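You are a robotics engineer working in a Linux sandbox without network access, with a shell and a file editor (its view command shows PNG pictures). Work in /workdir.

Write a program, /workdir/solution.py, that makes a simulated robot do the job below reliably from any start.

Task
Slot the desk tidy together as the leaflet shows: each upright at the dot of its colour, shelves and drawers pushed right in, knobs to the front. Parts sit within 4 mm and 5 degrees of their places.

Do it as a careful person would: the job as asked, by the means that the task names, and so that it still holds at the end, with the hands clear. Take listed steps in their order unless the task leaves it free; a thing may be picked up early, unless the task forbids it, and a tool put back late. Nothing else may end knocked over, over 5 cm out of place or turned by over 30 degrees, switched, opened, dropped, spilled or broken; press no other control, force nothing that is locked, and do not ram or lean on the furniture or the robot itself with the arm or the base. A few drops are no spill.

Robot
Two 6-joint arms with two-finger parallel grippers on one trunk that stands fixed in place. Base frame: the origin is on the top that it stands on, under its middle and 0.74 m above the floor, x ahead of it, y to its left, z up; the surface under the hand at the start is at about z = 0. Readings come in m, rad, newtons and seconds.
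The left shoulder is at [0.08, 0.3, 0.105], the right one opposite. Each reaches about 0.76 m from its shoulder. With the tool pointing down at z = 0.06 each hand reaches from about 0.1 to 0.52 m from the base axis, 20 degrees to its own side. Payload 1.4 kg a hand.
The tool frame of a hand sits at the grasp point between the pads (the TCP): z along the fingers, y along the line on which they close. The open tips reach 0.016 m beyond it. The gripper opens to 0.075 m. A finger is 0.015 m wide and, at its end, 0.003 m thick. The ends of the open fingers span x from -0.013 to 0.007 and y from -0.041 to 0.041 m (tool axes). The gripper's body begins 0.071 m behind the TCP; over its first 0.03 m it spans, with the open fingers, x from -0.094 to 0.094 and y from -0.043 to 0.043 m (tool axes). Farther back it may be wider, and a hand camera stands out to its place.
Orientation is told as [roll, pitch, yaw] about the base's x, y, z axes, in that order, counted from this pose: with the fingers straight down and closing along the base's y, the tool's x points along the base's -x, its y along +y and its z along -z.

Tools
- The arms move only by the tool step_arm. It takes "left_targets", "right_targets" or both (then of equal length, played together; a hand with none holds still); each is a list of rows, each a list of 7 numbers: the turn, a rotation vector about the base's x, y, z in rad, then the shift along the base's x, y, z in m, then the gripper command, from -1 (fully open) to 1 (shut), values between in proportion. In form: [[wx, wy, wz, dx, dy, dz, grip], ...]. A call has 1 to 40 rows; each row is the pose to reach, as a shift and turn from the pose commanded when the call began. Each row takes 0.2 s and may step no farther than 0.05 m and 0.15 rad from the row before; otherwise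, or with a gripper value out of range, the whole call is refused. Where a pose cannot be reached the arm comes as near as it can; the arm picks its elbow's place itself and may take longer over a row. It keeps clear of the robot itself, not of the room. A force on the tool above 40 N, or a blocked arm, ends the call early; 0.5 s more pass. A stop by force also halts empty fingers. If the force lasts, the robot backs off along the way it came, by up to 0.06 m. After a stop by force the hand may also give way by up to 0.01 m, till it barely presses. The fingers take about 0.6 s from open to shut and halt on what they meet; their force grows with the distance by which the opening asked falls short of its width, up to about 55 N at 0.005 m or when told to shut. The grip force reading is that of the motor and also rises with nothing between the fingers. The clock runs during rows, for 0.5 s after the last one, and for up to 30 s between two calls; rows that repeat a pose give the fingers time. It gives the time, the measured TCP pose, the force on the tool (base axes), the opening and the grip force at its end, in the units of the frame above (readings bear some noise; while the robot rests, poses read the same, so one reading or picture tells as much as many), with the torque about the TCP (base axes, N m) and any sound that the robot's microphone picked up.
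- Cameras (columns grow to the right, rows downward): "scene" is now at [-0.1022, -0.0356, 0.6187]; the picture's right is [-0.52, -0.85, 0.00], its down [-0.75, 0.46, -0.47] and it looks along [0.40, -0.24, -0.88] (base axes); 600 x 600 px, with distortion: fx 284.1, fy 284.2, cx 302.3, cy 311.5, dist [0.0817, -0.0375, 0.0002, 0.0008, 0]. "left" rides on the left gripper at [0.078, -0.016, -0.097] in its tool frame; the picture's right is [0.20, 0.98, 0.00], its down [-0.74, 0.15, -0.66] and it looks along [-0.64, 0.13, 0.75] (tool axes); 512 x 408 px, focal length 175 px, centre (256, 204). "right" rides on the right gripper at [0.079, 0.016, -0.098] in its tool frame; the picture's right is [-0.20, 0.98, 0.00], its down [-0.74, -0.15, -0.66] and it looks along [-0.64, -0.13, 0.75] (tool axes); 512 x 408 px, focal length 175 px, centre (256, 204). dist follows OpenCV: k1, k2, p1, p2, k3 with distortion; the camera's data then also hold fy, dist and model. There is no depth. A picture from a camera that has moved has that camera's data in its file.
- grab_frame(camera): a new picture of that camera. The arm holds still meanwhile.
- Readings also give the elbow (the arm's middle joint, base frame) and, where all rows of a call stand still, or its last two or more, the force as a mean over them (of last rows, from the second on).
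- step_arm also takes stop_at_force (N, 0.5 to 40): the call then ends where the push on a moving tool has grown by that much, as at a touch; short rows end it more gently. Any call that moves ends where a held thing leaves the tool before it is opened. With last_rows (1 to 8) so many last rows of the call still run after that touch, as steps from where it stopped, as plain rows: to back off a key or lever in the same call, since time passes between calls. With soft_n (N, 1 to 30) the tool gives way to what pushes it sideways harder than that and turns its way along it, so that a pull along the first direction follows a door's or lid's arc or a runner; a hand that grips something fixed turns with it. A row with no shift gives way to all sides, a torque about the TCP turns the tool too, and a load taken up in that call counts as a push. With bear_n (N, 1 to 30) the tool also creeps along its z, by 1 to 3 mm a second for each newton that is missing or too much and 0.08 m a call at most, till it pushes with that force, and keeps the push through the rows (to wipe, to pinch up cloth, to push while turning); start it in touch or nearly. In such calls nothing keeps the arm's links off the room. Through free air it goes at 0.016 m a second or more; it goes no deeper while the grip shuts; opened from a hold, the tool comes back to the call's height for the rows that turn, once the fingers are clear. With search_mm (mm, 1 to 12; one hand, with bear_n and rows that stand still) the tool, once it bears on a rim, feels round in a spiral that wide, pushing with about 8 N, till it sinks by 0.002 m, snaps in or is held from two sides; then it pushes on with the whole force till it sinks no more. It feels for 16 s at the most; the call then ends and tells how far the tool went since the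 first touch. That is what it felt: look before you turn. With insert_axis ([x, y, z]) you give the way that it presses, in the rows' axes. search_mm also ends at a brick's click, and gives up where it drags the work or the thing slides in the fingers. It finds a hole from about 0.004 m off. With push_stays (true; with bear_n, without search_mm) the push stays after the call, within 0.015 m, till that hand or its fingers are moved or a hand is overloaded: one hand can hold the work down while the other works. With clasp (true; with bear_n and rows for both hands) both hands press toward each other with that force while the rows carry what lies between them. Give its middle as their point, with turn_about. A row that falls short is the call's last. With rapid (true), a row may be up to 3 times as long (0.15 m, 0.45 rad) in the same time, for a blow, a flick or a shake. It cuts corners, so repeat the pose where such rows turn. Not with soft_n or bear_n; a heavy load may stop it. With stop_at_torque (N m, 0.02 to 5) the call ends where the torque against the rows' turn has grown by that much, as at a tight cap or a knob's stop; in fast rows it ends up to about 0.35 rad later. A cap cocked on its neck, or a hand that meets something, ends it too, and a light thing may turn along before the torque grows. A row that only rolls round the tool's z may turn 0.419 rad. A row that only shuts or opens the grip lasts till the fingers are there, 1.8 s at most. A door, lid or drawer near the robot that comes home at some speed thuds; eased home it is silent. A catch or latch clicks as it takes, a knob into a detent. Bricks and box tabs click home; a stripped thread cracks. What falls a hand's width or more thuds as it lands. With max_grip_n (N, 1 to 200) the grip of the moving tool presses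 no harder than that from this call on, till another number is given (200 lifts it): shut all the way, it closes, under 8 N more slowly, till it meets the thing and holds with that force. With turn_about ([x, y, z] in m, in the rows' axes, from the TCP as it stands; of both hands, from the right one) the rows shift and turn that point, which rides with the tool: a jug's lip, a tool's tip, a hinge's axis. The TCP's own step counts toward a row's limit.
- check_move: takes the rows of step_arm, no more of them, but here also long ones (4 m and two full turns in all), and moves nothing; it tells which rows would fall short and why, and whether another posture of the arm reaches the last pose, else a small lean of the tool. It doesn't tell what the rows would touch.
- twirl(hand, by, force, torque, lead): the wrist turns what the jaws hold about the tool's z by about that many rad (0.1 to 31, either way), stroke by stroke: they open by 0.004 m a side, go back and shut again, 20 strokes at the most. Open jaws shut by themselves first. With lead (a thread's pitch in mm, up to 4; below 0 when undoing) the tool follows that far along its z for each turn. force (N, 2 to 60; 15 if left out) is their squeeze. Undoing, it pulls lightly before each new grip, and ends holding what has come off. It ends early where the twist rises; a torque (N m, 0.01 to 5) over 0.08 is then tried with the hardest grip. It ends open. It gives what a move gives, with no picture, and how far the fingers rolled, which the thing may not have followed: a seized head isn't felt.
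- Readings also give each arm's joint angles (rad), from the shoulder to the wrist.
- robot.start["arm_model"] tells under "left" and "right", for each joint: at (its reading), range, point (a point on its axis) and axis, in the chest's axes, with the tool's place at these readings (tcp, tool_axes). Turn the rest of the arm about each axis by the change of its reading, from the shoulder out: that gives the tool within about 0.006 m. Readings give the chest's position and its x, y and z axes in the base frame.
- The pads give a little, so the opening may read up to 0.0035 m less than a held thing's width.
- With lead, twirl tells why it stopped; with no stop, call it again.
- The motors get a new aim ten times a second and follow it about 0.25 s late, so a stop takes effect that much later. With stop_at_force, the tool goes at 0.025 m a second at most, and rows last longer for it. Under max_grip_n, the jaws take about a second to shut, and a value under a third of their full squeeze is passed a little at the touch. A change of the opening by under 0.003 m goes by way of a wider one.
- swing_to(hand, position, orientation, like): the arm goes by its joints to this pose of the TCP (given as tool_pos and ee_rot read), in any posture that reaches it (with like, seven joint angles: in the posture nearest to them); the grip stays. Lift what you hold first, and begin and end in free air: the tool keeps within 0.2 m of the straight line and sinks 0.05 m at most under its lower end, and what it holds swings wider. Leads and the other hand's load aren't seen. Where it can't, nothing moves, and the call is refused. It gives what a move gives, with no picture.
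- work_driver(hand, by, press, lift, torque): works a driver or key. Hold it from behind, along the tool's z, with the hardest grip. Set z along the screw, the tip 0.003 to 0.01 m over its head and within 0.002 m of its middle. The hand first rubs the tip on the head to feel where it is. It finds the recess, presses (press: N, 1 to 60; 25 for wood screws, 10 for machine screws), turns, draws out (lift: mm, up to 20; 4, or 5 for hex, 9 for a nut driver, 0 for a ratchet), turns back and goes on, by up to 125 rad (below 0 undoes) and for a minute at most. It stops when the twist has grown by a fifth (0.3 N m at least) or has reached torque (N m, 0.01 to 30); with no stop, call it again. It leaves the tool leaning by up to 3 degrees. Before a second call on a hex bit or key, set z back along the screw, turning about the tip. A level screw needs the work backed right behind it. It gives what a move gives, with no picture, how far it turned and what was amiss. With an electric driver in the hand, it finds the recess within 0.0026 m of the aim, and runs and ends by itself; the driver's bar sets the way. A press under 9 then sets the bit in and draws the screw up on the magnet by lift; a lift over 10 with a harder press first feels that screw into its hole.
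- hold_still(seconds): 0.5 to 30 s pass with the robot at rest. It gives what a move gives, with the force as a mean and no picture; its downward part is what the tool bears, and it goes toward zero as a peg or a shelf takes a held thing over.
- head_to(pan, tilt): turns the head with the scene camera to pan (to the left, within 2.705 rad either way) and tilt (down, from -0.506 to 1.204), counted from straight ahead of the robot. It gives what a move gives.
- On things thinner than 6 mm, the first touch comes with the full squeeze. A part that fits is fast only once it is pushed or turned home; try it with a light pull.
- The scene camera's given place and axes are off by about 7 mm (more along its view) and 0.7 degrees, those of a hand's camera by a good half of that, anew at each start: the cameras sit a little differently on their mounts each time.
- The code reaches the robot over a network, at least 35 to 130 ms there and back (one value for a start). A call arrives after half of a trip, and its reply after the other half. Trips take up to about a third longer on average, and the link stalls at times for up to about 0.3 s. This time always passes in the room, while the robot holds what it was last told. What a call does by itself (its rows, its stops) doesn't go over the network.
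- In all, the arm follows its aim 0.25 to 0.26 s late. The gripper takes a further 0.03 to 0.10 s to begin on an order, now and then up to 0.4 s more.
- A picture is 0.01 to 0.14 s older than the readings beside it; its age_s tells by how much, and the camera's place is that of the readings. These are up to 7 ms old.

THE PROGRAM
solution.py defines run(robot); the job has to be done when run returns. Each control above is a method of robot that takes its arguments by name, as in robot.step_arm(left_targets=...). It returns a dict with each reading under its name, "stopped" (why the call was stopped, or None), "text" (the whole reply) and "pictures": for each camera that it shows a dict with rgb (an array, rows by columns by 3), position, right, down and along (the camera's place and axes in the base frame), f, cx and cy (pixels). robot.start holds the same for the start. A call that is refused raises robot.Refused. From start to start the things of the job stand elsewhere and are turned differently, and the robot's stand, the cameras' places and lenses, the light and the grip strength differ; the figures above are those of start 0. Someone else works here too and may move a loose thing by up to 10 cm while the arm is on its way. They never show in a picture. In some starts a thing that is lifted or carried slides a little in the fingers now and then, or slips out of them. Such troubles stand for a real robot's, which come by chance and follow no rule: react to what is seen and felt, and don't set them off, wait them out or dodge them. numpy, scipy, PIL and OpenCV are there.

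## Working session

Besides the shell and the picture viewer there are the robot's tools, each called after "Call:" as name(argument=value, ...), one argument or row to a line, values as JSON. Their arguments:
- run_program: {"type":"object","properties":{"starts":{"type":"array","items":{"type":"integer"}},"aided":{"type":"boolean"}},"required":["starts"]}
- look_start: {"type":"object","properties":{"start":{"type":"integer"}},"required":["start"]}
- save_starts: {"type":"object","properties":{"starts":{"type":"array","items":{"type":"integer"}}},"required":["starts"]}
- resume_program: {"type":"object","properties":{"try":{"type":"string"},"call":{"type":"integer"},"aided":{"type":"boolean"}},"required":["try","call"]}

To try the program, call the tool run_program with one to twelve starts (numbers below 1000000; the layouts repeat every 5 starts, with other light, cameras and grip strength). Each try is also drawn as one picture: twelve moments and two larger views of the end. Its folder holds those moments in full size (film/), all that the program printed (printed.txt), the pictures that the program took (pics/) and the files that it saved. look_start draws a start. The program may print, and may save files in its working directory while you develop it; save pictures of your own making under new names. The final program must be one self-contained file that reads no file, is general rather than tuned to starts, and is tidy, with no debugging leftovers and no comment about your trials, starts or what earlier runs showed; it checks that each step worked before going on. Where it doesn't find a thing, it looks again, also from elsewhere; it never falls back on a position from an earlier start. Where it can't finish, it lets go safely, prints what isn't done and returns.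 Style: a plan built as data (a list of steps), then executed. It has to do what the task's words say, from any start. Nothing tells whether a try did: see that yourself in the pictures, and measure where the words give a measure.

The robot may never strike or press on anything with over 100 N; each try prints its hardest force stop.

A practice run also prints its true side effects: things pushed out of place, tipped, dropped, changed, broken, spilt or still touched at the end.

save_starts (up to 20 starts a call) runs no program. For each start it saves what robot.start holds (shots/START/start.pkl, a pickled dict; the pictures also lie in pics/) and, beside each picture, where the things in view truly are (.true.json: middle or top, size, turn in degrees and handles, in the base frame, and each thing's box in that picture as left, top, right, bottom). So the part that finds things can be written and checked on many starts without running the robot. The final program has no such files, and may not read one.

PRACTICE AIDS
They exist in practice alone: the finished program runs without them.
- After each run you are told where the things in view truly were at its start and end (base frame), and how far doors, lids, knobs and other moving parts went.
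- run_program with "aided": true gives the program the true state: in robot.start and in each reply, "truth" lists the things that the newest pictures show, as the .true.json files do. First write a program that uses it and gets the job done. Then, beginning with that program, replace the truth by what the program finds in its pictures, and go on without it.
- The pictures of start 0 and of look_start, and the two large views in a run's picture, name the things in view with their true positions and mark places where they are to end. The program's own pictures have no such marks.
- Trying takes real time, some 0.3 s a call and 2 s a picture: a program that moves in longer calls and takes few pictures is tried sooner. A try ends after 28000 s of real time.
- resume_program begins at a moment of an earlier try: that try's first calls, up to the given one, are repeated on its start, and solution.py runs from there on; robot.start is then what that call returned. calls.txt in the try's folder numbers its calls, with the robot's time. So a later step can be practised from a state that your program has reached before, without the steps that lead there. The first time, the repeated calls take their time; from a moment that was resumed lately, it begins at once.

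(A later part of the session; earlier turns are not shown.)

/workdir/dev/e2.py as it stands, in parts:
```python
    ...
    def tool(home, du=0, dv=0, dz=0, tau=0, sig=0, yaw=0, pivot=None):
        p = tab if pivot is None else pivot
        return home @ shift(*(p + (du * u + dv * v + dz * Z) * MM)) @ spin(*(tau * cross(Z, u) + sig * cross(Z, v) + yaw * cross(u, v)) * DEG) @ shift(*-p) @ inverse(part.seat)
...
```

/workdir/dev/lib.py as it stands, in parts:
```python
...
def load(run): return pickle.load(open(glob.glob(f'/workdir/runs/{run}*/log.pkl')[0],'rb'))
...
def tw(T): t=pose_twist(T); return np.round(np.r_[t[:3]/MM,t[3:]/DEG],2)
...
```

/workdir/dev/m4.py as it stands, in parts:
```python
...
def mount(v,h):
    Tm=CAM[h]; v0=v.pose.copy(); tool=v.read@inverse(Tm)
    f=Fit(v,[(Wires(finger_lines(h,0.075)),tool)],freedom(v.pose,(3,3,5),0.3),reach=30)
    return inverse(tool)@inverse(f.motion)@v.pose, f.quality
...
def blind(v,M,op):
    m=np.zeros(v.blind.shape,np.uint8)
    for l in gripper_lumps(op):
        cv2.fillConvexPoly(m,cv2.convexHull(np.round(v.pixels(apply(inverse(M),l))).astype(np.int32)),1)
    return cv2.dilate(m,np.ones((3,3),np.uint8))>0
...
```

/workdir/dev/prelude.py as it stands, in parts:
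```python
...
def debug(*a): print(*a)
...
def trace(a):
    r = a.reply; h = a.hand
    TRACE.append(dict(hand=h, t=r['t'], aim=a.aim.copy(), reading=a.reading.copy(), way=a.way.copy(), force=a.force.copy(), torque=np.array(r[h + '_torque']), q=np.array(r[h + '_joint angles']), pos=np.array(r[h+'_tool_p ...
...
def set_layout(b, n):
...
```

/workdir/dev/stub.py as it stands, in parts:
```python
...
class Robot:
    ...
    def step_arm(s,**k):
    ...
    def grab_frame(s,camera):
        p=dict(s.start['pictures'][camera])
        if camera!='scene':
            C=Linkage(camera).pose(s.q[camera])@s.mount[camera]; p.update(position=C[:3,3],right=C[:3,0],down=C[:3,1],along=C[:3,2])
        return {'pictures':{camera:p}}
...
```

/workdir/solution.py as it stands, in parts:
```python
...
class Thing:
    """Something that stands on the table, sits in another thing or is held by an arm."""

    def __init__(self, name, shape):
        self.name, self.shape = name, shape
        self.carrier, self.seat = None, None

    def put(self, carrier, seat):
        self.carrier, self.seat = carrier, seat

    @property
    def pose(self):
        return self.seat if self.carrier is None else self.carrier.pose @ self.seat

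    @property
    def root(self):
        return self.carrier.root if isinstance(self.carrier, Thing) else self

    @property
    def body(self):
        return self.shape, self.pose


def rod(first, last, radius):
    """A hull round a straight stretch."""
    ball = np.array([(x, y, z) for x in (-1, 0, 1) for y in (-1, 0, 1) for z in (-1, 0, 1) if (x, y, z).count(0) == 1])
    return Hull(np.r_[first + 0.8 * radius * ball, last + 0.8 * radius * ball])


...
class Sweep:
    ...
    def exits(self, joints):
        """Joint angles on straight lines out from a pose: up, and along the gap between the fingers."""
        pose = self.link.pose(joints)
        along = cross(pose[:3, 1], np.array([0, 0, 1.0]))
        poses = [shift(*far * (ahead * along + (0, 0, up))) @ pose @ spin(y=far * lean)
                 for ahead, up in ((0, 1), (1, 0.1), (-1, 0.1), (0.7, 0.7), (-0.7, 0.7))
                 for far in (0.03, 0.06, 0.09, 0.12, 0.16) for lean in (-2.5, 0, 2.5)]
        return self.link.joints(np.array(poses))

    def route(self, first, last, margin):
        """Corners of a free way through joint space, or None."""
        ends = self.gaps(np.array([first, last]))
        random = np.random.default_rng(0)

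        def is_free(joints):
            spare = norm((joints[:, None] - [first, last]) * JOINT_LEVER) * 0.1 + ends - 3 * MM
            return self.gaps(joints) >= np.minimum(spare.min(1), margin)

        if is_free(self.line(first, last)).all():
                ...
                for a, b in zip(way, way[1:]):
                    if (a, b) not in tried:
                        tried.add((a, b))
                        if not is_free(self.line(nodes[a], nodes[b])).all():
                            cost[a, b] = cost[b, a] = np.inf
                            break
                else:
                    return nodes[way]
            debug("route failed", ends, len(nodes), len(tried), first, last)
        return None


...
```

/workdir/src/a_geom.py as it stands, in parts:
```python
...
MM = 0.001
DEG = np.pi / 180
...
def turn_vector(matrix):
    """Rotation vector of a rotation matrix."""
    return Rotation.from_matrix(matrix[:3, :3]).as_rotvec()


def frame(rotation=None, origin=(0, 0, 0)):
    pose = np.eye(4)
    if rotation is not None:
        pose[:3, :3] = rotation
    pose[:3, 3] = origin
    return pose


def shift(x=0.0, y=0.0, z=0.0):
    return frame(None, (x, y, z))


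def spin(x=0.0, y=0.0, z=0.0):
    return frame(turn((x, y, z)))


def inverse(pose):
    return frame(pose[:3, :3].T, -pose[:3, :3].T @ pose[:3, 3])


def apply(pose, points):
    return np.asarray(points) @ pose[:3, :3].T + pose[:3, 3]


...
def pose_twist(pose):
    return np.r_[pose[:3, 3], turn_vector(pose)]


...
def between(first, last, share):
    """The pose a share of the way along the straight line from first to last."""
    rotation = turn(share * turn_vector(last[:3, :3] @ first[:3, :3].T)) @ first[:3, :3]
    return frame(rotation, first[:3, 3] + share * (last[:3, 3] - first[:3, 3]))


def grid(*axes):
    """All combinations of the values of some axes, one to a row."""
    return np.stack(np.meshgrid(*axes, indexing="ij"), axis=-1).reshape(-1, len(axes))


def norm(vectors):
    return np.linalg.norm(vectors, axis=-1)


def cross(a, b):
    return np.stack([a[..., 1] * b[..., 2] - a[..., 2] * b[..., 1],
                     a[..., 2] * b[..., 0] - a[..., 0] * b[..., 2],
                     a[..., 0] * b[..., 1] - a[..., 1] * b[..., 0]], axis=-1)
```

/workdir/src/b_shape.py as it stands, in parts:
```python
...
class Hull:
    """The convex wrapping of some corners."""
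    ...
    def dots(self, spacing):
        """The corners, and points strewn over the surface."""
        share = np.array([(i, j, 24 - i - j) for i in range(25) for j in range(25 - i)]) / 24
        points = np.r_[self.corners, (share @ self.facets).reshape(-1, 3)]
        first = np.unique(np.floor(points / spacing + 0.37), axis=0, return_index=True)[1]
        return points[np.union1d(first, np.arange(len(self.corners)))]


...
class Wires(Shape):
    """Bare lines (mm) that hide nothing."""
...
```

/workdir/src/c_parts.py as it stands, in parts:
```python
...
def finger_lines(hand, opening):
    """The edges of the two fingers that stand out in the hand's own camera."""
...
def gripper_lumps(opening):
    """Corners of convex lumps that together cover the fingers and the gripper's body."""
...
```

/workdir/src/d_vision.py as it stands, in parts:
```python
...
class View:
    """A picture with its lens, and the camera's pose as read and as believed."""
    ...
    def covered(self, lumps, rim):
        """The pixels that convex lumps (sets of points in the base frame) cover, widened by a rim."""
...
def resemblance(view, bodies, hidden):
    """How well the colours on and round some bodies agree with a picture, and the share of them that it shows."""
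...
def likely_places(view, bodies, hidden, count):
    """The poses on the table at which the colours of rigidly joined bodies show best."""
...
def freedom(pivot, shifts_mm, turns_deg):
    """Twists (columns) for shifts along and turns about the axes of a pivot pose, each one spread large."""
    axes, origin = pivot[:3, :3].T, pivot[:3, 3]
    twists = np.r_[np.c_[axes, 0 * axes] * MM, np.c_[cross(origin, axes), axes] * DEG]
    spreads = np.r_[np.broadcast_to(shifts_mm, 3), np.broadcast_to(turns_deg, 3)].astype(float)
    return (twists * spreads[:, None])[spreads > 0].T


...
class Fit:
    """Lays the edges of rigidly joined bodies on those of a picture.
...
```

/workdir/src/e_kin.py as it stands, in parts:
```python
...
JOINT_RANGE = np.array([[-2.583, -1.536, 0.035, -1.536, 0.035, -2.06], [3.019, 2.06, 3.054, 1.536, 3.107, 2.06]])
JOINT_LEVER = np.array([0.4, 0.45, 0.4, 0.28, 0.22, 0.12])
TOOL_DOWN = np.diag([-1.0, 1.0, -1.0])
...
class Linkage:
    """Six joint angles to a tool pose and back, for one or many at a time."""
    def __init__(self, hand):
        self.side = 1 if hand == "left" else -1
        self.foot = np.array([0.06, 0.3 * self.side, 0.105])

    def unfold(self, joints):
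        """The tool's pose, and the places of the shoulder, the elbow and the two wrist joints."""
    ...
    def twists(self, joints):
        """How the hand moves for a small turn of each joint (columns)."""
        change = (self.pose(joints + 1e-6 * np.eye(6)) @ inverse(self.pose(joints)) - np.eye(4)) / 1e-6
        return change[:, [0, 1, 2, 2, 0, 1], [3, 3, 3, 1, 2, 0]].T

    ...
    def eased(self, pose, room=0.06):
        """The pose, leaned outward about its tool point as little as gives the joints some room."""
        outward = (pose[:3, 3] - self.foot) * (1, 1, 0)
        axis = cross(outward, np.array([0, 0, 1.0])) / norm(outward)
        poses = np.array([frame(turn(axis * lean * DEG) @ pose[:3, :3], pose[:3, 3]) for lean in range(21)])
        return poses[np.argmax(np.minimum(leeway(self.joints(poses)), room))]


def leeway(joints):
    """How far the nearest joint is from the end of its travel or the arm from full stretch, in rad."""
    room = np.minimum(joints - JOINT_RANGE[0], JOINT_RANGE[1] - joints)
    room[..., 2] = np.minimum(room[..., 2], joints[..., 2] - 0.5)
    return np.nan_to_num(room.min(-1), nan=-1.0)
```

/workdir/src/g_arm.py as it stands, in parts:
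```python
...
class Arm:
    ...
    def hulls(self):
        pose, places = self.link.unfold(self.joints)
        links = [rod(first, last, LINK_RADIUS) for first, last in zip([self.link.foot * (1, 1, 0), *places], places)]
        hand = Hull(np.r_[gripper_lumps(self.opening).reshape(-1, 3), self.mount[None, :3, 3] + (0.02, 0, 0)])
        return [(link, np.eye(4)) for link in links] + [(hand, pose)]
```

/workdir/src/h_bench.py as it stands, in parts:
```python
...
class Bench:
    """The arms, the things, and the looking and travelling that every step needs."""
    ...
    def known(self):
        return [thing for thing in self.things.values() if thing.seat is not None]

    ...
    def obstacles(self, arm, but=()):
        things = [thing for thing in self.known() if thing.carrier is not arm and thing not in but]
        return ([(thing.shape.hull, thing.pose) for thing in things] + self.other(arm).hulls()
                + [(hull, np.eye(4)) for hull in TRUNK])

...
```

View /workdir/start0/pics/000_scene.png

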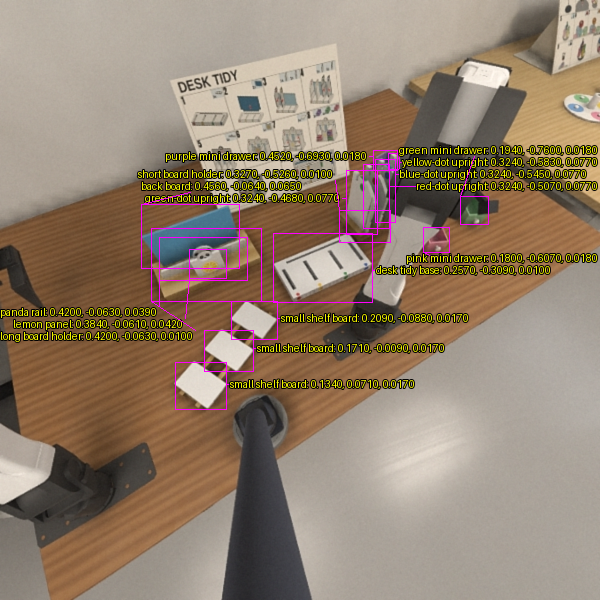

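```bash
cd /workdir; grep -v settle runs/013_start3/printed.txt | tail -52 | cut -c1-150; echo; grep -v settle runs/013_start2/printed.txt | grep -A7 "== case.* o " | cut -c1-150 | grep -v offsets | head -120
```

```text
    home [-0.42 -0.84 -0.96  0.61  0.08  0.31] F [2.29 1.41 9.3 ]  379.7
    out [-0.88 -1.94 16.78  0.92  0.18  0.34] F [-2.37  3.16 -2.08]  381.7
sight base 0.88 610 [-0.03 -0.05  0.73  0.13  0.04 -0.35] [-0.09  0.18 -0.01  0.07 -0.44 -0.09]
  offsets [ 0.55  0.05  0.66  0.46 -0.28 -1.15] seen [305.3   72.51   0.5    0.09  -0.05 -91.58]
== case blue upright o 2 2 0
    hover [-0.58 -0.79 19.33  4.1   2.79  1.23] F [-4.43  0.98 -2.7 ]  384.3
    touch [-0.54  0.44 14.85  4.11  2.84  1.06] F [ 1.33 -0.97  6.6 ]  386.3
    slide [ 5.07  2.03 14.77  3.56  3.02  1.23] F [-5.69 -0.36  0.9 ]  388.8
    level [ 3.32  2.16 12.56  2.81  0.28  0.26] F [-3.74  1.39  1.7 ]  390.8
    wiggle [ 1.36  2.03  0.36  0.9  -0.05 -0.66] F [ 3.23 -0.91  1.9 ]  394.0
    home [ 0.33  1.35 -0.83  0.89  0.17 -0.14] F [1.66 1.43 9.3 ]  396.0
    out [-0.79 -0.38 15.62  1.11  0.51 -0.24] F [-2.76  2.03 -1.8 ]  398.0
sight base 0.83 604 [-0.19 -1.81  1.41  0.2  -0.12 -0.63] [-0.5   0.25  0.28 -0.54 -1.29  0.12]
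  offsets [ 0.49  0.11  0.68  0.38 -0.36 -1.18] seen [303.68  72.96   1.02   0.03  -0.18 -92.22]
== case blue upright o -2 -2 0
    hover [-5.17 -3.47 20.33  4.23  2.79  0.86] F [-2.87  1.9  -2.3 ]  402.1
    touch [-7.13 -4.06 13.85  4.52  2.62  1.  ] F [-0.84  0.86  3.1 ]  404.1
    slide [ 4.99  0.11 13.62  3.12  2.74  1.32] F [-5.51  0.09  0.39]  406.5
    level [ 2.46  0.03 10.74  2.51 -0.23  0.33] F [-3.54  0.96 -0.3 ]  408.5
    wiggle [ 0.34 -1.67 -0.43  0.49 -0.21 -0.2 ] F [ 3.46 -1.47  1.9 ]  411.7
    home [-0.22 -1.73 -1.93  0.38 -0.04  0.25] F [2.63 1.38 8.91]  413.7
    out [-0.67 -4.81 14.51  0.49  0.47  0.32] F [-2.65  1.31 -3.3 ]  415.9
sight base 0.88 608 [-0.51  0.91  0.71  0.1   0.11  0.12] [ 0.21  0.04  0.03  0.24 -0.17  0.03]
  offsets [ 0.49  0.12  0.7   0.4  -0.37 -1.17] seen [304.39  73.28   0.48   0.11  -0.   -92.09]
== case blue upright o 2 -2 1
    hover [-1.99 -4.8  20.24  4.03  2.72  1.9 ] F [-3.21  2.79 -2.39]  419.8
    touch [ 0.05 -2.6  14.16  4.13  2.68  2.08] F [-0.52  0.58  4.  ]  421.8
    slide [ 4.83 -0.54 13.87  3.87  3.03  2.32] F [-5.23  0.81  0.21]  424.2
    level [ 6.57  0.16 13.18  2.59  0.45  1.28] F [-3.95  1.36  1.51]  426.2
    wiggle [ 5.87 -1.8  13.01 -0.27  0.93  0.85] F [2.06 1.27 7.5 ]  429.4
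    home [ 5.39 -1.93 11.91 -0.39  1.03  1.54] F [ 1.1   3.22 14.4 ]  431.4
    out [ 2.37 -4.77 29.63  0.33  1.54  1.37] F [-3.03  3.5  -3.39]  433.4
sight base 0.74 580 [ 0.73 -0.36  0.7   0.1  -0.47 -0.13] [-0.11 -0.03  0.5  -1.7  -1.54  0.39]
  offsets [ 0.48  0.14  0.74  0.26 -0.45 -1.08] seen [304.2   73.4    0.6   -0.21  -0.32 -92.3 ]
== case blue upright o -2 2 -1
    hover [-4.44 -2.5  21.17  4.27  3.3  -0.03] F [ 1.15 -1.36  1.2 ]  438.1
    touch [-6.64 -0.35 13.41  4.58  2.61 -0.11] F [1.65 0.26 6.21]  440.1
    slide [12.3   9.42 13.27  2.02  2.06  0.35] F [-2.12  0.31  1.79]  442.6
    level [10.7   8.51 12.46  1.01 -0.31 -0.65] F [-3.09  1.77  2.48]  444.6
    wiggle [ 9.36  6.49 12.57 -1.79 -0.34 -1.05] F [ 2.58 -0.3   6.61]  447.8
    home [ 8.62  5.81 11.18 -1.89  0.05 -0.3 ] F [ 1.79  3.06 14.31]  449.8
    out [ 6.52  6.09 27.69 -1.63  0.04 -0.3 ] F [-2.95  1.59 -2.82]  452.0
sight base 0.89 618 [-0.75  0.86 -0.87  0.13  0.08  0.36] [ 0.26 -0.06 -0.97  0.75  0.23  0.11]
  offsets [ 0.47  0.11  0.72  0.36 -0.48 -1.08] seen [304.75  73.8   -0.66   0.11  -0.02 -91.94]
== case blue upright o 0 0 0
    hover [-3.52 -2.45 20.35  4.19  2.85  0.85] F [-3.58  2.18 -1.89]  455.9
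    touch [-3.03 -1.8  14.97  4.38  2.75  1.15] F [ 0.72 -0.48  5.4 ]  457.9
    slide [ 4.44  1.68 14.91  3.48  2.86  1.32] F [-5.42  0.42  0.41]  460.3
    level [ 2.28  3.05  5.08  3.19 -0.52 -0.04] F [-3.45  1.39 -2.19]  462.3
    wiggle [ 0.63  0.86  0.98  0.91 -0.27 -0.44] F [ 2.73 -0.71  4.4 ]  465.5
    home [ 0.07  0.55 -0.23  0.66  0.02  0.03] F [ 2.93  2.28 10.3 ]  467.5
travel right 5 [-1.5  -0.35  1.9   0.7   1.57  0.  ]

== case back board o 0 0 0
    hover [-2.34 -2.62 22.04  3.78  1.87  0.59] F [-3.19  1.05  1.8 ]  133.7
    touch [-0.89 -5.78 19.21  3.97  2.69  0.93] F [ 0.47 -1.23  6.8 ]  135.7
    slide [ 3.22 -3.24 10.74  4.56  2.29  0.67] F [-2.31 -0.77  1.1 ]  138.0
    level [ 1.64 -2.99  8.29  3.81  0.77  0.46] F [ 0.39 -0.42  5.7 ]  140.0
    wiggle [ 0.37 -3.32  6.79  0.64  1.    0.15] F [ 2.79 -0.37  7.8 ]  143.2
    home [-1.04 -4.49  5.79  0.75  1.18  0.19] F [ 2.1   0.82 15.  ]  145.1
    out [-1.34 -9.79 18.71  1.41  1.82  0.47] F [-3.15  3.26 -2.69]  147.1
--
== case back board o 2 2 0
    hover [ 0.63 -0.4  17.74  4.36  1.78  1.01] F [ 3.86 -2.27  1.2 ]  151.6
    touch [-0.66 -3.47 12.45  4.36  2.16  0.42] F [ 3.26 -2.16  2.4 ]  153.6
    slide [ 9.77  3.5  14.22  3.46  2.24  0.68] F [-4.86  1.99 -3.3 ]  155.9
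    level [ 7.18  9.07 10.69  2.45 -0.76  0.2 ] F [-1.91 -0.47 -0.8 ]  157.9
    wiggle [ 6.59  7.36  3.62 -0.73 -1.03 -0.04] F [ 3.93 -4.17  2.7 ]  161.1
    home [ 5.82  3.19 -1.7  -0.74 -0.62  0.08] F [ 3.55 -2.87  7.4 ]  163.1
    out [-0.68  5.71 16.76  0.17 -0.84  0.18] F [-2.05  2.84 -2.5 ]  165.1
--
== case back board o -2 -2 0
    hover [-3.64 -2.89 17.57  4.24  1.57  1.03] F [-4.55  3.38 -3.09]  169.6
    touch [-3.74 -9.02 16.89  4.11  2.36  0.61] F [ 0.1  -0.11  3.5 ]  171.6
    slide [ 6.26 -2.67 16.83  3.15  2.16  1.07] F [-4.69  0.67 -0.3 ]  173.9
    level [ 3.17  3.14 11.74  2.43 -0.68  0.29] F [-1.02 -1.39  2.8 ]  175.9
    wiggle [ 2.29  2.13 -0.56  0.05 -1.1   0.01] F [ 3.37 -1.96  2.99]  179.0
    home [ 0.49  1.27 -1.98  0.16 -0.93  0.22] F [ 3.18 -1.67  9.39]  181.0
    out [-0.98 -1.18 16.91  0.38 -0.58  0.07] F [-2.66  2.85 -3.29]  183.0
--
== case back board o 2 -2 1
    hover [ 1.82 -5.79 21.52  3.77  2.3   1.86] F [ 2.37 -1.65  1.2 ]  187.3
    touch [ -0.92 -10.89  14.87   4.28   2.58   1.24] F [ 0.39 -0.71  3.7 ]  189.2
    slide [ 7.99 -4.53 14.12  3.61  2.44  1.36] F [-4.31 -0.41 -1.4 ]  191.6
    level [ 5.91 -0.14  9.71  3.    0.24  1.03] F [-1.56  2.12  4.3 ]  193.6
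    wiggle [ 5.62 -0.01  9.89 -0.57 -0.06  0.71] F [ 3.47 -1.48  7.1 ]  196.7
    home [ 3.85  3.32  5.5  -0.39 -0.79  1.09] F [ 3.21  0.41 13.5 ]  198.7
    out [-0.33  1.31 22.78  0.12 -0.73  0.9 ] F [-3.85  2.58 -3.09]  200.9
--
== case back board o -2 2 -1
    hover [-3.15 -1.69 23.44  3.87  2.04 -0.01] F [ 1.75 -1.75  2.5 ]  205.0
    touch [ -4.   -14.1   15.15   4.33   4.34  -0.18] F [ 2.11 -3.68  8.69]  207.0
    slide [ 3.62 -5.61 10.12  3.92  3.17 -0.34] F [-4.19  0.42  0.  ]  209.3
    level [ 1.97 -0.84  7.46  3.22  1.03 -0.55] F [0.83 0.87 6.  ]  211.3
    wiggle [ 1.74  1.72  5.8  -0.39  0.61 -0.89] F [ 1.29 -0.75  7.4 ]  214.4
    home [ 0.29  0.08  4.6  -0.45  0.79 -0.76] F [ 2.28 -0.99 15.3 ]  216.4
    out [-0.07 -0.38 14.59 -0.12  0.68 -0.59] F [-2.3   3.77 -3.09]  218.4
--
== case back board o 0 0 0
    hover [-1.58 -5.11 19.85  3.88  2.08  0.68] F [ 0.69 -0.61 -2.7 ]  222.9
    touch [ 0.56 -6.27 14.21  4.14  2.61  0.84] F [ 1.89 -0.43  2.2 ]  224.9
    slide [ 5.48 -1.49 13.99  3.86  2.61  1.23] F [-3.41 -0.55 -0.7 ]  227.2
    level [ 2.56  3.18  8.67  3.26 -0.34  0.81] F [ 1.09 -0.82 -0.1 ]  229.2
    wiggle [2.72 1.58 7.28 0.06 0.24 0.59] F [ 3.47 -2.05  5.4 ]  232.4
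    home [1.12 1.02 5.87 0.06 0.36 0.77] F [ 1.52  1.78 10.6 ]  234.3
travel left 2 [-1.5  -0.35  1.9   0.7   1.57  0.  ]
```

View /workdir/runs/013_start3/film.png

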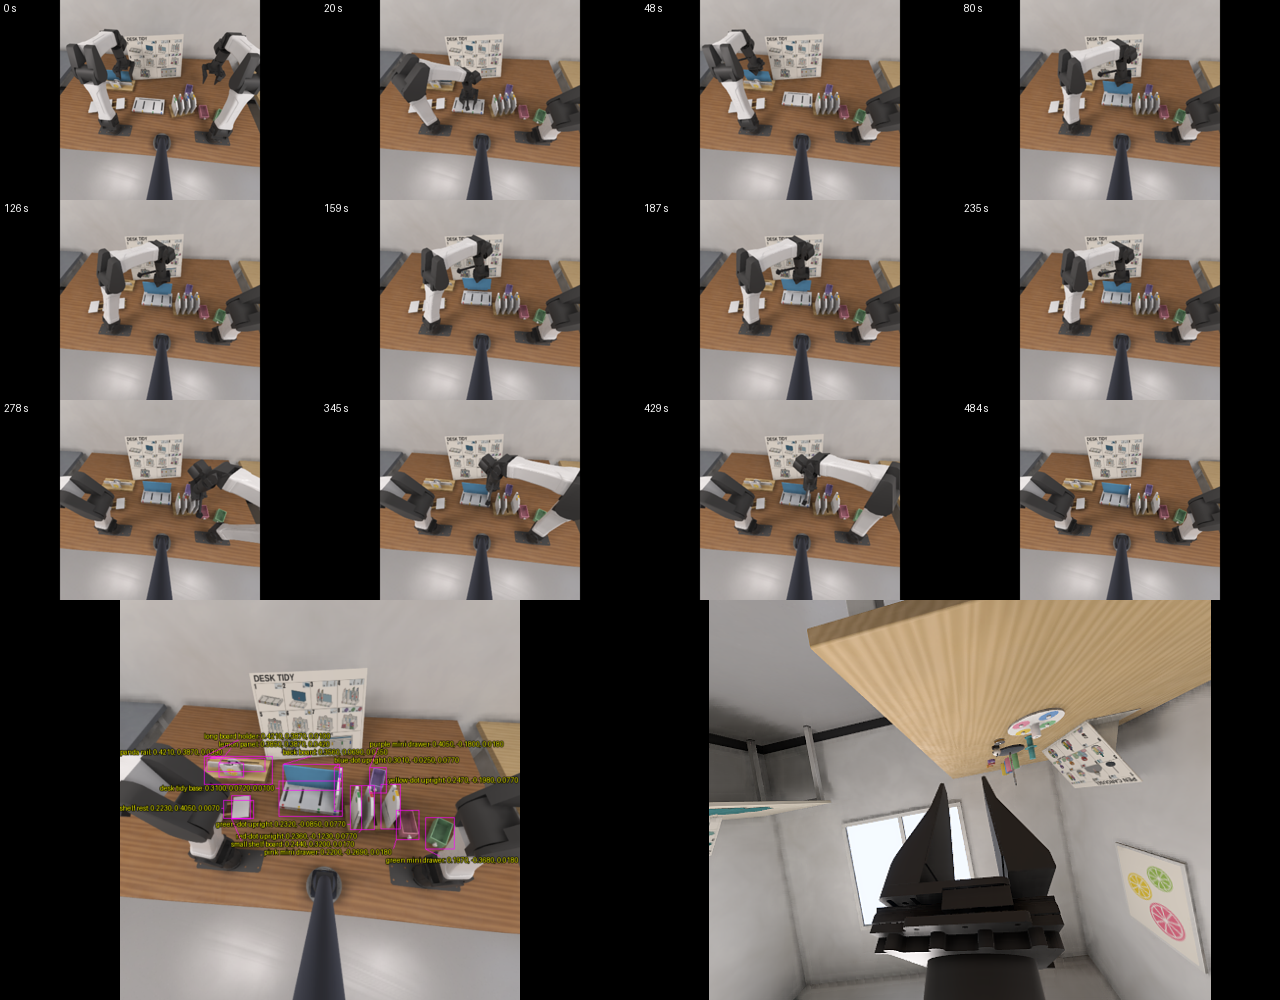

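```bash
cd /workdir; cat > dev/m17.py <<'EOF'
exec(open('/workdir/dev/lib.py').read())
ORDER=['base','long holder','short holder','shelf rest','pink drawer','mint drawer','purple drawer','leaflet']
for n in map(int,sys.argv[1:]):
    class R: start=pickle.load(open(f'/workdir/shots/{n}/start.pkl','rb'))
    b=Bench(R); set_layout(b,n%5); v=View(R.start['pictures']['scene'])
    v.blind=v.covered([apply(p,h.corners) for a in b.arms.values() for h,p in a.hulls()],4)
    hidden=v.blind.copy(); print('start',n); others=[]
    for name in ORDER:
        root=b.things[name]; t=time.time()
        own=[(x.shape,inverse(root.pose)@x.pose) for x in b.known() if x.root is root]
        res=[]
        for place in likely_places(v,own,hidden,3):
            f=Fit(v,[(s,place@p) for s,p in own],freedom(place,(8,8,4),(.5,.5,5)),others,7)
            P=f.motion@place; r=resemblance(v,[(s,P@p) for s,p in own],hidden)
            res.append((f.quality+r[0]*r[1]**.5,f.quality,r,place,P))
        s=''
        for sc,q,r,place,P in res:
            d=tw(inverse(root.pose)@P); d0=tw(inverse(root.pose)@place)
            s+=f' | q{q:.2f} r{r[0]:.2f} s{r[1]:.2f} {np.hypot(*d0[:2]):4.0f}>{np.hypot(*d[:2]):4.0f}mm {d[5]:4.0f}'
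        k=int(np.argmax([x[0] for x in res])); P=res[k][4]
        print(f'  {name:14s}',k,s,round(time.time()-t,1))
        bodies=[(s,P@p) for s,p in own]; others+=bodies
        hidden|=v.covered([apply(p,s.hull.corners) for s,p in bodies],0)
EOF
python3 dev/m17.py 0 6 2 3 4; python3 -c "
exec(open('/workdir/dev/lib.py').read())
for q in ([-0.4,-1.0,1.9,0.67,1.57,0],[-0.7,-0.9,1.9,0.9,1.57,0]):
  P,pl=Linkage('left').unfold(np.array(q)); print(P,pl)"
```

```text
start 0
  base           0  | q0.87 r0.90 s0.91   17>   7mm    0 | q0.61 r0.89 s0.91   10>   7mm -180 | q0.49 r0.71 s0.96   15>  14mm    1 0.5
  long holder    0  | q0.76 r0.65 s1.00    3>   7mm    0 | q0.37 r0.49 s1.00   55>  67mm -177 | q0.11 r0.19 s1.00   66>  66mm -115 0.4
  short holder   1  | q0.03 r0.22 s1.00  533> 534mm -159 | q0.06 r0.28 s1.00  560> 567mm  147 | q0.06 r0.26 s1.00  581> 580mm   87 0.5
  shelf rest     0  | q0.89 r0.92 s1.00    4>   6mm    0 | q0.89 r0.92 s1.00    4>   6mm -180 | q0.65 r0.63 s0.96   93>  90mm    0 0.2
  pink drawer    1  | q0.08 r0.00 s0.09  987> 988mm   26 | q0.31 r0.00 s0.10  592> 593mm   52 | q0.04 r0.00 s0.05 1002>1000mm  -23 0.2
  mint drawer    2  | q0.07 r0.00 s0.09 1129>1131mm   29 | q0.02 r0.00 s0.05 1145>1143mm  -20 | q0.25 r0.01 s0.78  994> 996mm -149 0.2
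  purple drawer  0  | q0.12 r0.00 s0.02  995> 996mm   -4 | q0.09 r0.00 s0.09 1018>1019mm   -6 | q0.02 r0.00 s0.05 1035>1033mm  -55 0.2
  leaflet        2  | q0.08 r0.25 s0.98   45>  45mm  135 | q0.09 r0.21 s0.97  105> 103mm  150 | q0.31 r0.35 s1.00  168> 147mm  169 0.5
start 6
  base           0  | q0.93 r0.85 s1.00   11>   6mm    0 | q0.65 r0.85 s1.00    7>   6mm -180 | q0.20 r0.58 s1.00   28>  28mm  -17 0.4
  long holder    0  | q0.77 r0.68 s0.49   21>   8mm   -0 | q0.17 r0.41 s0.61   40>  32mm  -33 | q0.22 r0.48 s0.63   26>  10mm  -15 0.3
  short holder   0  | q0.68 r0.57 s1.00   16>   6mm    0 | q0.18 r0.24 s1.00   23>  28mm  146 | q0.17 r0.38 s1.00   13>   6mm  106 0.5
  shelf rest     2  | q0.19 r0.33 s1.00  390> 394mm  156 | q0.24 r0.31 s1.00  397> 400mm  -22 | q0.82 r0.93 s0.36   10>   7mm -180 0.2
  pink drawer    0  | q0.82 r0.82 s1.00    4>   5mm    0 | q0.77 r0.80 s1.00   18>   5mm -180 | q0.23 r0.61 s0.99    2>   2mm   28 0.2
  mint drawer    2  | q0.60 r0.51 s0.57   50>  36mm   91 | q0.16 r0.37 s0.71   49>  41mm  119 | q0.81 r0.60 s0.41    7>   7mm    1 0.2
  purple drawer  2  | q0.81 r0.70 s0.85   23>   9mm -179 | q0.74 r0.70 s0.86   23>  11mm  180 | q0.80 r0.72 s0.85    6>   8mm    1 0.2
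  leaflet        0  | q0.72 r0.43 s0.99  124> 118mm   -1 | q0.09 r0.29 s0.94  199> 209mm -149 | q0.29 r0.35 s0.91  220> 213mm -145 0.6
start 2
  base           0  | q0.94 r0.85 s1.00   21>  19mm    0 | q0.66 r0.84 s1.00   24>  19mm -180 | q0.36 r0.51 s1.00   46>  40mm -180 0.4
  long holder    2  | q0.14 r0.23 s1.00  578> 589mm   65 | q0.16 r0.18 s1.00  576> 576mm   17 | q0.79 r0.58 s0.47   26>  20mm   -0 0.3
  short holder   0  | q0.70 r0.65 s1.00   19>  19mm    0 | q0.22 r0.35 s1.00  453> 461mm  103 | q0.17 r0.45 s1.00    8>   5mm   36 0.5
  shelf rest     1  | q0.20 r0.34 s1.00  544> 553mm -179 | q0.25 r0.35 s1.00  390> 398mm    0 | q0.21 r0.32 s1.00  382> 379mm -180 0.2
  pink drawer    0  | q0.82 r0.74 s0.89    8>  16mm    0 | q0.31 r0.68 s0.89   14>  17mm   12 | q0.76 r0.73 s0.90    4>  15mm -180 0.2
  mint drawer    2  | q0.11 r0.00 s0.07  315> 310mm   -4 | q0.12 r0.01 s0.46  642> 636mm  -25 | q0.23 r0.01 s0.93  218> 214mm  179 0.2
  purple drawer  0  | q0.23 r0.57 s0.99    8>   6mm   42 | q0.30 r0.43 s1.00   15>   7mm   84 | q0.24 r0.42 s1.00   12>  13mm  102 0.2
  leaflet        0  | q0.22 r0.28 s0.99  106> 125mm  -20 | q0.17 r0.33 s0.94  164> 159mm -148 | q0.17 r0.33 s0.97  104> 114mm  -32 0.5
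start 3
  base           0  | q0.94 r0.85 s1.00    8>   5mm   -0 | q0.69 r0.85 s1.00    9>   5mm  180 | q0.50 r0.63 s1.00   36>  25mm   -0 0.4
  long holder    0  | q0.17 r0.19 s1.00  567> 566mm   58 | q0.18 r0.16 s1.00  540> 531mm -105 | q0.12 r0.29 s0.17  325> 317mm  152 0.3
  short holder   2  | q0.21 r0.29 s1.00  355> 361mm  173 | q0.11 r0.21 s1.00  505> 513mm -174 | q0.18 r0.32 s1.00  393> 393mm -109 0.5
  shelf rest     1  | q0.11 r0.30 s0.98  534> 533mm  -80 | q0.23 r0.30 s1.00  408> 411mm  177 | q0.25 r0.29 s0.98  469> 462mm  177 0.2
  pink drawer    0  | q0.87 r0.81 s1.00    6>   4mm   -1 | q0.32 r0.68 s1.00    4>   5mm   19 | q0.85 r0.80 s1.00    9>   4mm  179 0.2
  mint drawer    2  | q0.09 r0.00 s0.13  318> 315mm   27 | q0.11 r0.04 s0.01  277> 270mm  -95 | q0.24 r0.32 s0.01  465> 481mm  -50 0.2
  purple drawer  2  | q0.49 r0.55 s0.81   51>  34mm  177 | q0.18 r0.24 s0.92   54>  63mm  146 | q0.66 r0.61 s0.65    8>   4mm   -2 0.2
  leaflet        0  | q0.17 r0.35 s0.79  116> 120mm -137 | q0.15 r0.32 s0.82  146> 155mm -144 | q0.13 r0.37 s0.79  100> 100mm -136 0.5
start 4
  base           0  | q0.87 r0.85 s1.00    8>   8mm    1 | q0.63 r0.84 s1.00   13>   8mm -179 | q0.51 r0.72 s1.00   27>  16mm    1 0.5
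  long holder    1  | q0.12 r0.21 s1.00  602> 605mm   26 | q0.18 r0.49 s0.59   13>  10mm  -37 | q0.14 r0.42 s0.50   31>  33mm  -43 0.3
  short holder   0  | q0.68 r0.69 s1.00    9>   7mm    0 | q0.05 r0.22 s1.00  600> 597mm  153 | q0.05 r0.20 s1.00  598> 606mm  155 0.5
  shelf rest     0  | q0.23 r0.32 s1.00  456> 460mm -166 | q0.12 r0.28 s0.97  519> 516mm  -63 | q0.23 r0.33 s1.00  460> 460mm   14 0.2
  pink drawer    1  | q0.29 r0.70 s1.00   11>   9mm   14 | q0.82 r0.81 s0.99    9>   5mm   -0 | q0.79 r0.81 s0.99    3>   5mm  180 0.2
  mint drawer    2  | q0.70 r0.55 s0.43   36>  24mm   91 | q0.15 r0.29 s0.72   36>  32mm  122 | q0.80 r0.61 s0.33   13>   6mm   -1 0.2
  purple drawer  0  | q0.26 r0.54 s1.00   13>   8mm   32 | q0.28 r0.49 s1.00   19>   6mm   61 | q0.32 r0.42 s1.00   19>  16mm   93 0.2
  leaflet        1  | q0.07 r0.30 s0.91  154> 153mm -150 | q0.07 r0.31 s0.91  159> 161mm -141 | q0.03 r0.14 s0.63  532> 532mm  -74 0.5
[[ 0.   -0.39  0.92  0.24]
 [ 0.    0.92  0.39  0.37]
 [-1.    0.    0.    0.4 ]
 [ 0.    0.    0.    1.  ]] [[ 0.08  0.31  0.1 ]
 [-0.13  0.22  0.25]
 [ 0.02  0.28  0.45]
 [ 0.08  0.31  0.45]]
[[-0.25 -0.64  0.72  0.21]
 [-0.21  0.77  0.61  0.43]
 [-0.95 -0.   -0.32  0.33]
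 [ 0.    0.    0.    1.  ]] [[ 0.08  0.31  0.1 ]
 [-0.08  0.18  0.27]
 [ 0.05  0.29  0.45]
 [ 0.1   0.34  0.43]]
```

```bash
cd /workdir; cat > src/f_room.py <<'EOF'
# ---------------------------------------------------------------- the things on the table, and ways round them

class Thing:
    """Something that stands on the table, sits in another thing or is held by an arm."""

    def __init__(self, name, shape):
        self.name, self.shape = name, shape
        self.carrier, self.seat = None, None

    def put(self, carrier, seat):
        self.carrier, self.seat = carrier, seat

    @property
    def pose(self):
        return self.seat if self.carrier is None else self.carrier.pose @ self.seat

    @property
    def root(self):
        return self.carrier.root if isinstance(self.carrier, Thing) else self

    @property
    def body(self):
        return self.shape, self.pose

    @property
    def obstacle(self):
        return self.shape.hull, self.pose


def rod(first, last, radius):
    """A hull round a straight stretch."""
    ball = np.r_[np.eye(3), -np.eye(3), grid(*[(-0.6, 0.6)] * 3)] * radius
    return Hull(np.r_[first + ball, last + ball])


LINK_RADIUS, CAMERA_RADIUS = 0.045, 0.022
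FIXTURES = [(hull, np.eye(4)) for hull in (
    rod(0 * Z, 0.04 * Z, 0.06), rod(0.04 * Z, np.array([-0.12, 0, 0.6]), 0.04),
    Hull(grid((0.72, 0.9), (-1.5, 1.5), (0, 1.5))))]


@cache
def gripper_skin(opening_mm):
    """Points all over the fingers and the gripper's body, in the tool's frame."""
    return np.concatenate([Hull(lump).dots((7 if lump[:, 2].min() > -0.07 else 16) * MM)
                           for lump in gripper_lumps(opening_mm * MM)])


def least_gaps(points, radius, obstacles):
    """For each row of points with their radii: the least distance to any of some (hull, pose) pairs."""
    gaps = np.full(len(points), 0.05)
    low, high = points.min(1), points.max(1)
    for hull, pose in obstacles:
        corners = apply(pose, hull.corners)
        near = np.flatnonzero(np.all((high > corners.min(0) - 0.09) & (low < corners.max(0) + 0.09), axis=1))
        if len(near):
            distance = hull.distance(apply(inverse(pose), points[near])) - radius
            gaps[near] = np.minimum(gaps[near], distance.min(1))
    return gaps


class Sweep:
    """How near an arm, with its fingers at some opening and its load, comes to the table and some obstacles."""

    def __init__(self, arm, obstacles, opening, load=()):
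        self.link, self.obstacles = arm.link, obstacles
        skin = [gripper_skin(round(opening / MM))] + [apply(seat, shape.hull.dots(12 * MM)) for shape, seat in load]
        stalk = np.linspace(arm.mount[:3, 3], (-0.02, 0, -0.13), 4)
        self.skin = np.concatenate(skin + [stalk])
        self.radius = np.r_[np.zeros(len(self.skin) - 4), [CAMERA_RADIUS] * 4, [LINK_RADIUS] * 13]

    def gaps(self, joints):
        """The least distance for each row of joint angles."""
        pose, places = self.link.unfold(joints)
        steps = np.linspace(0, 1, 6)[:, None]
        points = np.concatenate([self.skin @ pose[:, :3, :3].transpose(0, 2, 1) + pose[:, None, :3, 3],
                                 places[:, :1] + steps[1:] * (places[:, 1:2] - places[:, :1]),
                                 places[:, 1:2] + steps * (places[:, 2:3] - places[:, 1:2]),
                                 places[:, 3:], (places[:, 2:3] + places[:, 3:]) / 2], axis=1)
        own = self.link.column.distance(points[:, :len(self.skin)]) - self.radius[:len(self.skin)]
        return np.min([least_gaps(points, self.radius, self.obstacles), own.min(1),
                       (points[..., 2] - self.radius).min(1) + 2 * MM], axis=0)

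    def line(self, first, last):
        return np.linspace(first, last, 2 + int(np.abs(last - first) @ JOINT_LEVER / 0.02))

    def exits(self, joints):
        """Joint angles on straight lines out from a pose: up, and along the gap between the fingers."""
        pose = self.link.pose(joints)
        along = cross(pose[:3, 1], Z)
        poses = [shift(*far * (ahead * along + up * Z)) @ pose @ spin(y=far * lean)
                 for ahead, up in ((0, 1), (1, 0.1), (-1, 0.1), (0.7, 0.7), (-0.7, 0.7))
                 for far in (0.03, 0.06, 0.09, 0.12, 0.16) for lean in (-2.5, 0, 2.5)]
        return self.link.joints(np.array(poses))

    def route(self, first, last, margin):
        """Corners of a free way through joint space, or None."""
        ends = self.gaps(np.array([first, last]))
        random = np.random.default_rng(0)

        def is_free(joints):
            spare = norm((joints[:, None] - [first, last]) * JOINT_LEVER) * 0.1 + ends - 3 * MM
            return self.gaps(joints) >= np.minimum(spare.min(1), margin)

        if is_free(self.line(first, last)).all():
            return np.array([first, last])
        for count, spread in ((150, 0.3), (400, 0.55)):
            share = np.clip(random.uniform(-0.3, 1.3, (count, 1)), 0, 1)
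            stray = random.normal((0, -0.5, -0.3, -0.3, 0, 0), (0.6, 0.7, 0.7, 1, 0.5, 0.8), (count, 6))
            nodes = first + share * (last - first) + stray * spread * random.uniform(0.2, 1.4, (count, 1))
            nodes = np.r_[nodes, self.exits(first), self.exits(last)]
            nodes = nodes[leeway(nodes) > 0.03]
            nodes = np.r_[[first, last], nodes[is_free(nodes)]]
            cost = norm((nodes[:, None] - nodes) * JOINT_LEVER)
            cost, tried = cost + cost ** 2 + 0.08, set()
            while len(tried) < 400:
                before = dijkstra(cost, indices=1, return_predecessors=True)[1]
                if before[0] < 0:
                    break
                way = [0]
                while way[-1] != 1:
                    way.append(before[way[-1]])
                for a, b in zip(way, way[1:]):
                    if (a, b) not in tried:
                        tried.add((a, b))
                        if not is_free(self.line(nodes[a], nodes[b])).all():
                            cost[a, b] = cost[b, a] = np.inf
                            break
                else:
                    return nodes[way]
            debug("route failed", ends, len(nodes), len(tried), first, last)
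        return None


EOF
python3 - <<'EOF'
p='/workdir/src/e_kin.py'; s=open(p).read()
s=s.replace("""        self.foot = np.array([0.06, 0.3 * self.side, 0.105])
""","""        self.foot = np.array([0.06, 0.3 * self.side, 0.105])
        self.column = Hull(grid((-0.09, 0.055), (-0.055, 0.055), (-0.105, 0.035)) + self.foot)
""")
s=s.replace("axis = cross(outward, np.array([0, 0, 1.0])) / norm(outward)","axis = cross(outward, Z) / norm(outward)")
open(p,'w').write(s)
EOF
cat > src/g_arm.py <<'EOF'
# ---------------------------------------------------------------- moving an arm

FRICTION = np.array([6, 14, 14, 12.5, 11.5, 11.5]) * 1e-3
STIFFNESS = np.array([80, 80, 80, 10, 10, 10.0])
WIDEST = 0.075


class Trouble(Exception):
    """A step cannot go on as it was meant to."""


class Arm:
    """One arm, steered by its true joint angles: the readings plus offsets that the pictures teach.

    aim is the command, less the arm's sag. way tells in which direction each joint last moved, and band
    by how much its command has to lead it against its friction.
    """

    def __init__(self, robot, hand):
        self.robot, self.hand, self.link = robot, hand, Linkage(hand)
        self.offsets, self.offset_doubt = np.zeros(6), np.eye(6) * (0.8 * DEG) ** 2
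        self.take(robot.start)
        self.aim, self.way, self.band = self.reading, np.zeros(6), FRICTION.copy()
        self.width = self.opening
        self.given_mount = inverse(self.pose) @ View(robot.start["pictures"][hand]).read
        self.mount, self.calibrated = self.given_mount, False

    def take(self, reply):
        rotation = Rotation.from_euler("xyz", reply[self.hand + "_ee_rot"]).as_matrix() @ TOOL_DOWN
        self.reading = self.link.joints(frame(rotation, reply[self.hand + "_tool_pos"]))
        self.opening = reply[self.hand + "_opening"]
        self.force = np.array(reply[self.hand + "_contact_force"])
        self.reply = reply

    @property
    def joints(self):
        return self.reading + self.offsets

    @property
    def pose(self):
        return self.link.pose(self.joints)

    def send(self, commands, **options):
        """Plays rows of joint angles; tells whether they all ran."""
        rows = [self.aim]
        for command in np.clip(np.array(commands) - self.offsets, JOINT_RANGE[0] + 0.005, JOINT_RANGE[1] - 0.005):
            step = pose_twist(inverse(self.link.pose(rows[-1])) @ self.link.pose(command))
            count = 2 + int(max(norm(step[:3]) / 0.042, norm(step[3:]) / 0.13))
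            rows += list(np.linspace(rows[-1], command, count)[1:])
        for first in range(1, len(rows), 40):
            start, chunk = self.link.pose(self.aim), rows[first:first + 40]
            targets = [[*turn_vector(pose[:3, :3] @ start[:3, :3].T), *(pose[:3, 3] - start[:3, 3]),
                        np.clip(1 - 2 * self.width / WIDEST, -1, 1)] for pose in self.link.pose(np.array(chunk))]
            self.take(self.robot.step_arm(**{self.hand + "_targets": np.array(targets).tolist()}, **options))
            self.aim = chunk[-1]
            trace(self)
            if self.reply["stopped"] or "commanded pose is now" in self.reply["text"]:
                self.aim, self.way = self.reading, np.zeros(6)
                return False
        return True

    def follow(self, path, slack=1.2e-3, **options):
        """Goes along rows of joint angles, leading each joint by what its friction swallows."""
        commands, before = [], self.joints
        for joints in path:
            onward = (joints - before) * self.way > 0
            moving = onward | (np.abs(joints - before) > slack)
            self.way = np.where(moving, np.sign(joints - before), self.way)
            before = np.where(moving, joints, before)
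            commands.append(joints + self.way * self.band)
        return self.send(commands + commands[-1:], **options)

    def move(self, path):
        """Follows a path through free air, and learns from where the joints come to rest."""
        way, start = self.way, self.joints
        if not self.follow(path):
            raise Trouble(f"the {self.hand} arm was stopped on its way")
        if np.abs(self.joints - start).max() < 0.06:
            surplus = (self.aim - self.reading) * self.way - self.band
            self.band = np.clip(self.band + 0.12 * surplus * (way * self.way < 0), 0.6 * FRICTION, 1.5 * FRICTION)
        self.aim = np.where(self.way != 0, self.reading + self.way * self.band, self.aim)

    def solve(self, poses):
        joints = self.link.joints(np.array(poses))
        if leeway(joints).min() < -0.08:
            raise Trouble(f"the {self.hand} arm cannot reach there")
        return joints

    def straight(self, pose, step=0.008):
        """Joint angles along the straight line to a pose."""
        start = self.pose
        twist = pose_twist(inverse(start) @ pose)
        count = 1 + int(max(norm(twist[:3]), 0.2 * norm(twist[3:])) / step)
        return self.solve([between(start, pose, (k + 1) / count) for k in range(count)])

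    def glide(self, pose, step=0.008):
        self.move(self.straight(pose, step))

    def settle(self, pose, point=(0, 0, 0), tolerance=0.9 * MM):
        """In free air: goes straight to a pose and trims the joints until a point of the tool is there."""
        for _ in range(4):
            self.glide(pose)
            miss = max(norm(apply(self.pose, point) - apply(pose, point)),
                       0.12 * norm(turn_vector(inverse(pose) @ self.pose)))
            debug("  settle", (self.link.joints(pose) - self.joints) * 1000, self.way, round(miss / MM, 2))
            if miss < tolerance:
                break

    def press(self, poses, point, forces):
        """In touch: goes through poses, with the soft joints wound up to push with forces at a point of the tool."""
        path = [joints + np.r_[force, cross(apply(pose, point), force)] @ self.link.twists(joints) / STIFFNESS
                for pose, joints, force in zip(poses, self.solve(poses), forces)]
        if not self.follow(path, np.array([1.5, 7, 7, 4, 4, 4]) * 1e-3):
            raise Trouble(f"the {self.hand} arm was stopped")

    def relax(self):
        self.way = np.zeros(6)
        self.send([self.joints] * 2)

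    def set_fingers(self, width):
        if width != self.width:
            self.width = width
            self.send([self.aim + self.offsets] * 3)

    def find_fingers(self, view):
        """Learns from a picture of the open fingers where the camera truly sits."""
        view.pose = self.given_mount
        fingers = [(Wires(finger_lines(self.hand, self.opening)), np.eye(4))]
        fit = Fit(view, fingers, freedom(view.pose, (3, 3, 5), 0.3), reach=30)
        debug("fingers", self.hand, round(fit.quality, 2), tw(inverse(view.pose) @ inverse(fit.motion) @ view.pose))
        if fit.quality > 0.6:
            self.mount, self.calibrated = inverse(fit.motion) @ self.given_mount, True

    def look(self):
        view = View(self.robot.grab_frame(camera=self.hand)["pictures"][self.hand])
        self.reading = self.link.joints(view.read @ inverse(self.given_mount))
        if not self.calibrated and self.opening > 0.06:
            self.find_fingers(view)
        view.pose = self.pose @ self.mount
        view.blind = view.covered(apply(self.pose, gripper_lumps(self.opening)), 1)
        return view

    def hulls(self):
        pose, places = self.link.unfold(self.joints)
        links = [rod(first, last, LINK_RADIUS) for first, last in zip(places, places[1:])]
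        hand = Hull(np.r_[gripper_lumps(self.opening).reshape(-1, 3), self.mount[None, :3, 3] + (0.02, 0, 0)])
        return [(hull, np.eye(4)) for hull in [self.link.column] + links] + [(hand, pose)]


EOF
grep -h -o "out of reach[^.]*\.\|fell short[^.]*\." -r runs/*/printed.txt runs/*/calls.txt | sort | uniq -c | head; python3 - <<'EOF'
import pickle,glob,re,collections
c=collections.Counter()
for f in glob.glob('/workdir/runs/*/trace.pkl'):
    for e in pickle.load(open(f,'rb')):
        t=e['text']; c[re.sub(r'[-\d.]+','#',t[:t.find('left_tool')])]+=1
print(c)
EOF
head -30 runs/013_start3/calls.txt; grep -l "reach" runs/*/printed.txt; grep -h "reach" runs/*/printed.txt | cut -c1-400 | head -5
```

```text
      1 out of reach, approached as far as the arm can: row 2 (row 2: joint 4 at its end (1 is at the shoulder); short by 0.
Counter({'t: #\n': 308})
1 7.0 s step_arm
2 8.4 s step_arm
3 13.5 s step_arm
4 13.6 s grab_frame
5 14.9 s step_arm
6 16.1 s step_arm
7 17.1 s step_arm
8 17.2 s grab_frame
9 18.4 s step_arm
10 20.2 s step_arm
11 21.6 s step_arm
12 21.7 s grab_frame
13 24.6 s step_arm
14 27.4 s step_arm
15 29.2 s step_arm
16 30.4 s step_arm
17 33.8 s step_arm
18 33.9 s grab_frame
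19 35.5 s step_arm
20 41.1 s step_arm
21 41.2 s grab_frame
22 42.7 s step_arm
23 44.1 s step_arm
24 44.2 s grab_frame
25 45.3 s step_arm
26 48.5 s step_arm
27 49.9 s step_arm
28 50.0 s grab_frame
29 52.9 s step_arm
30 57.7 s step_arm
runs/004_start4/printed.txt
runs/010_start3/printed.txt
left hand out of reach, approached as far as the arm can: row 2 (row 2: joint 4 at its end (1 is at the shoulder); short by 0.011 m and 0.0 rad)
chk 0 0.04 0.0 0.2 True every row is in reach
chk 0 0.04 0.0 0.17 True every row is in reach
chk 0 0.04 0.0 0.14 True every row is in reach
chk 0 0.04 0.0 0.11 True every row is in reach
```

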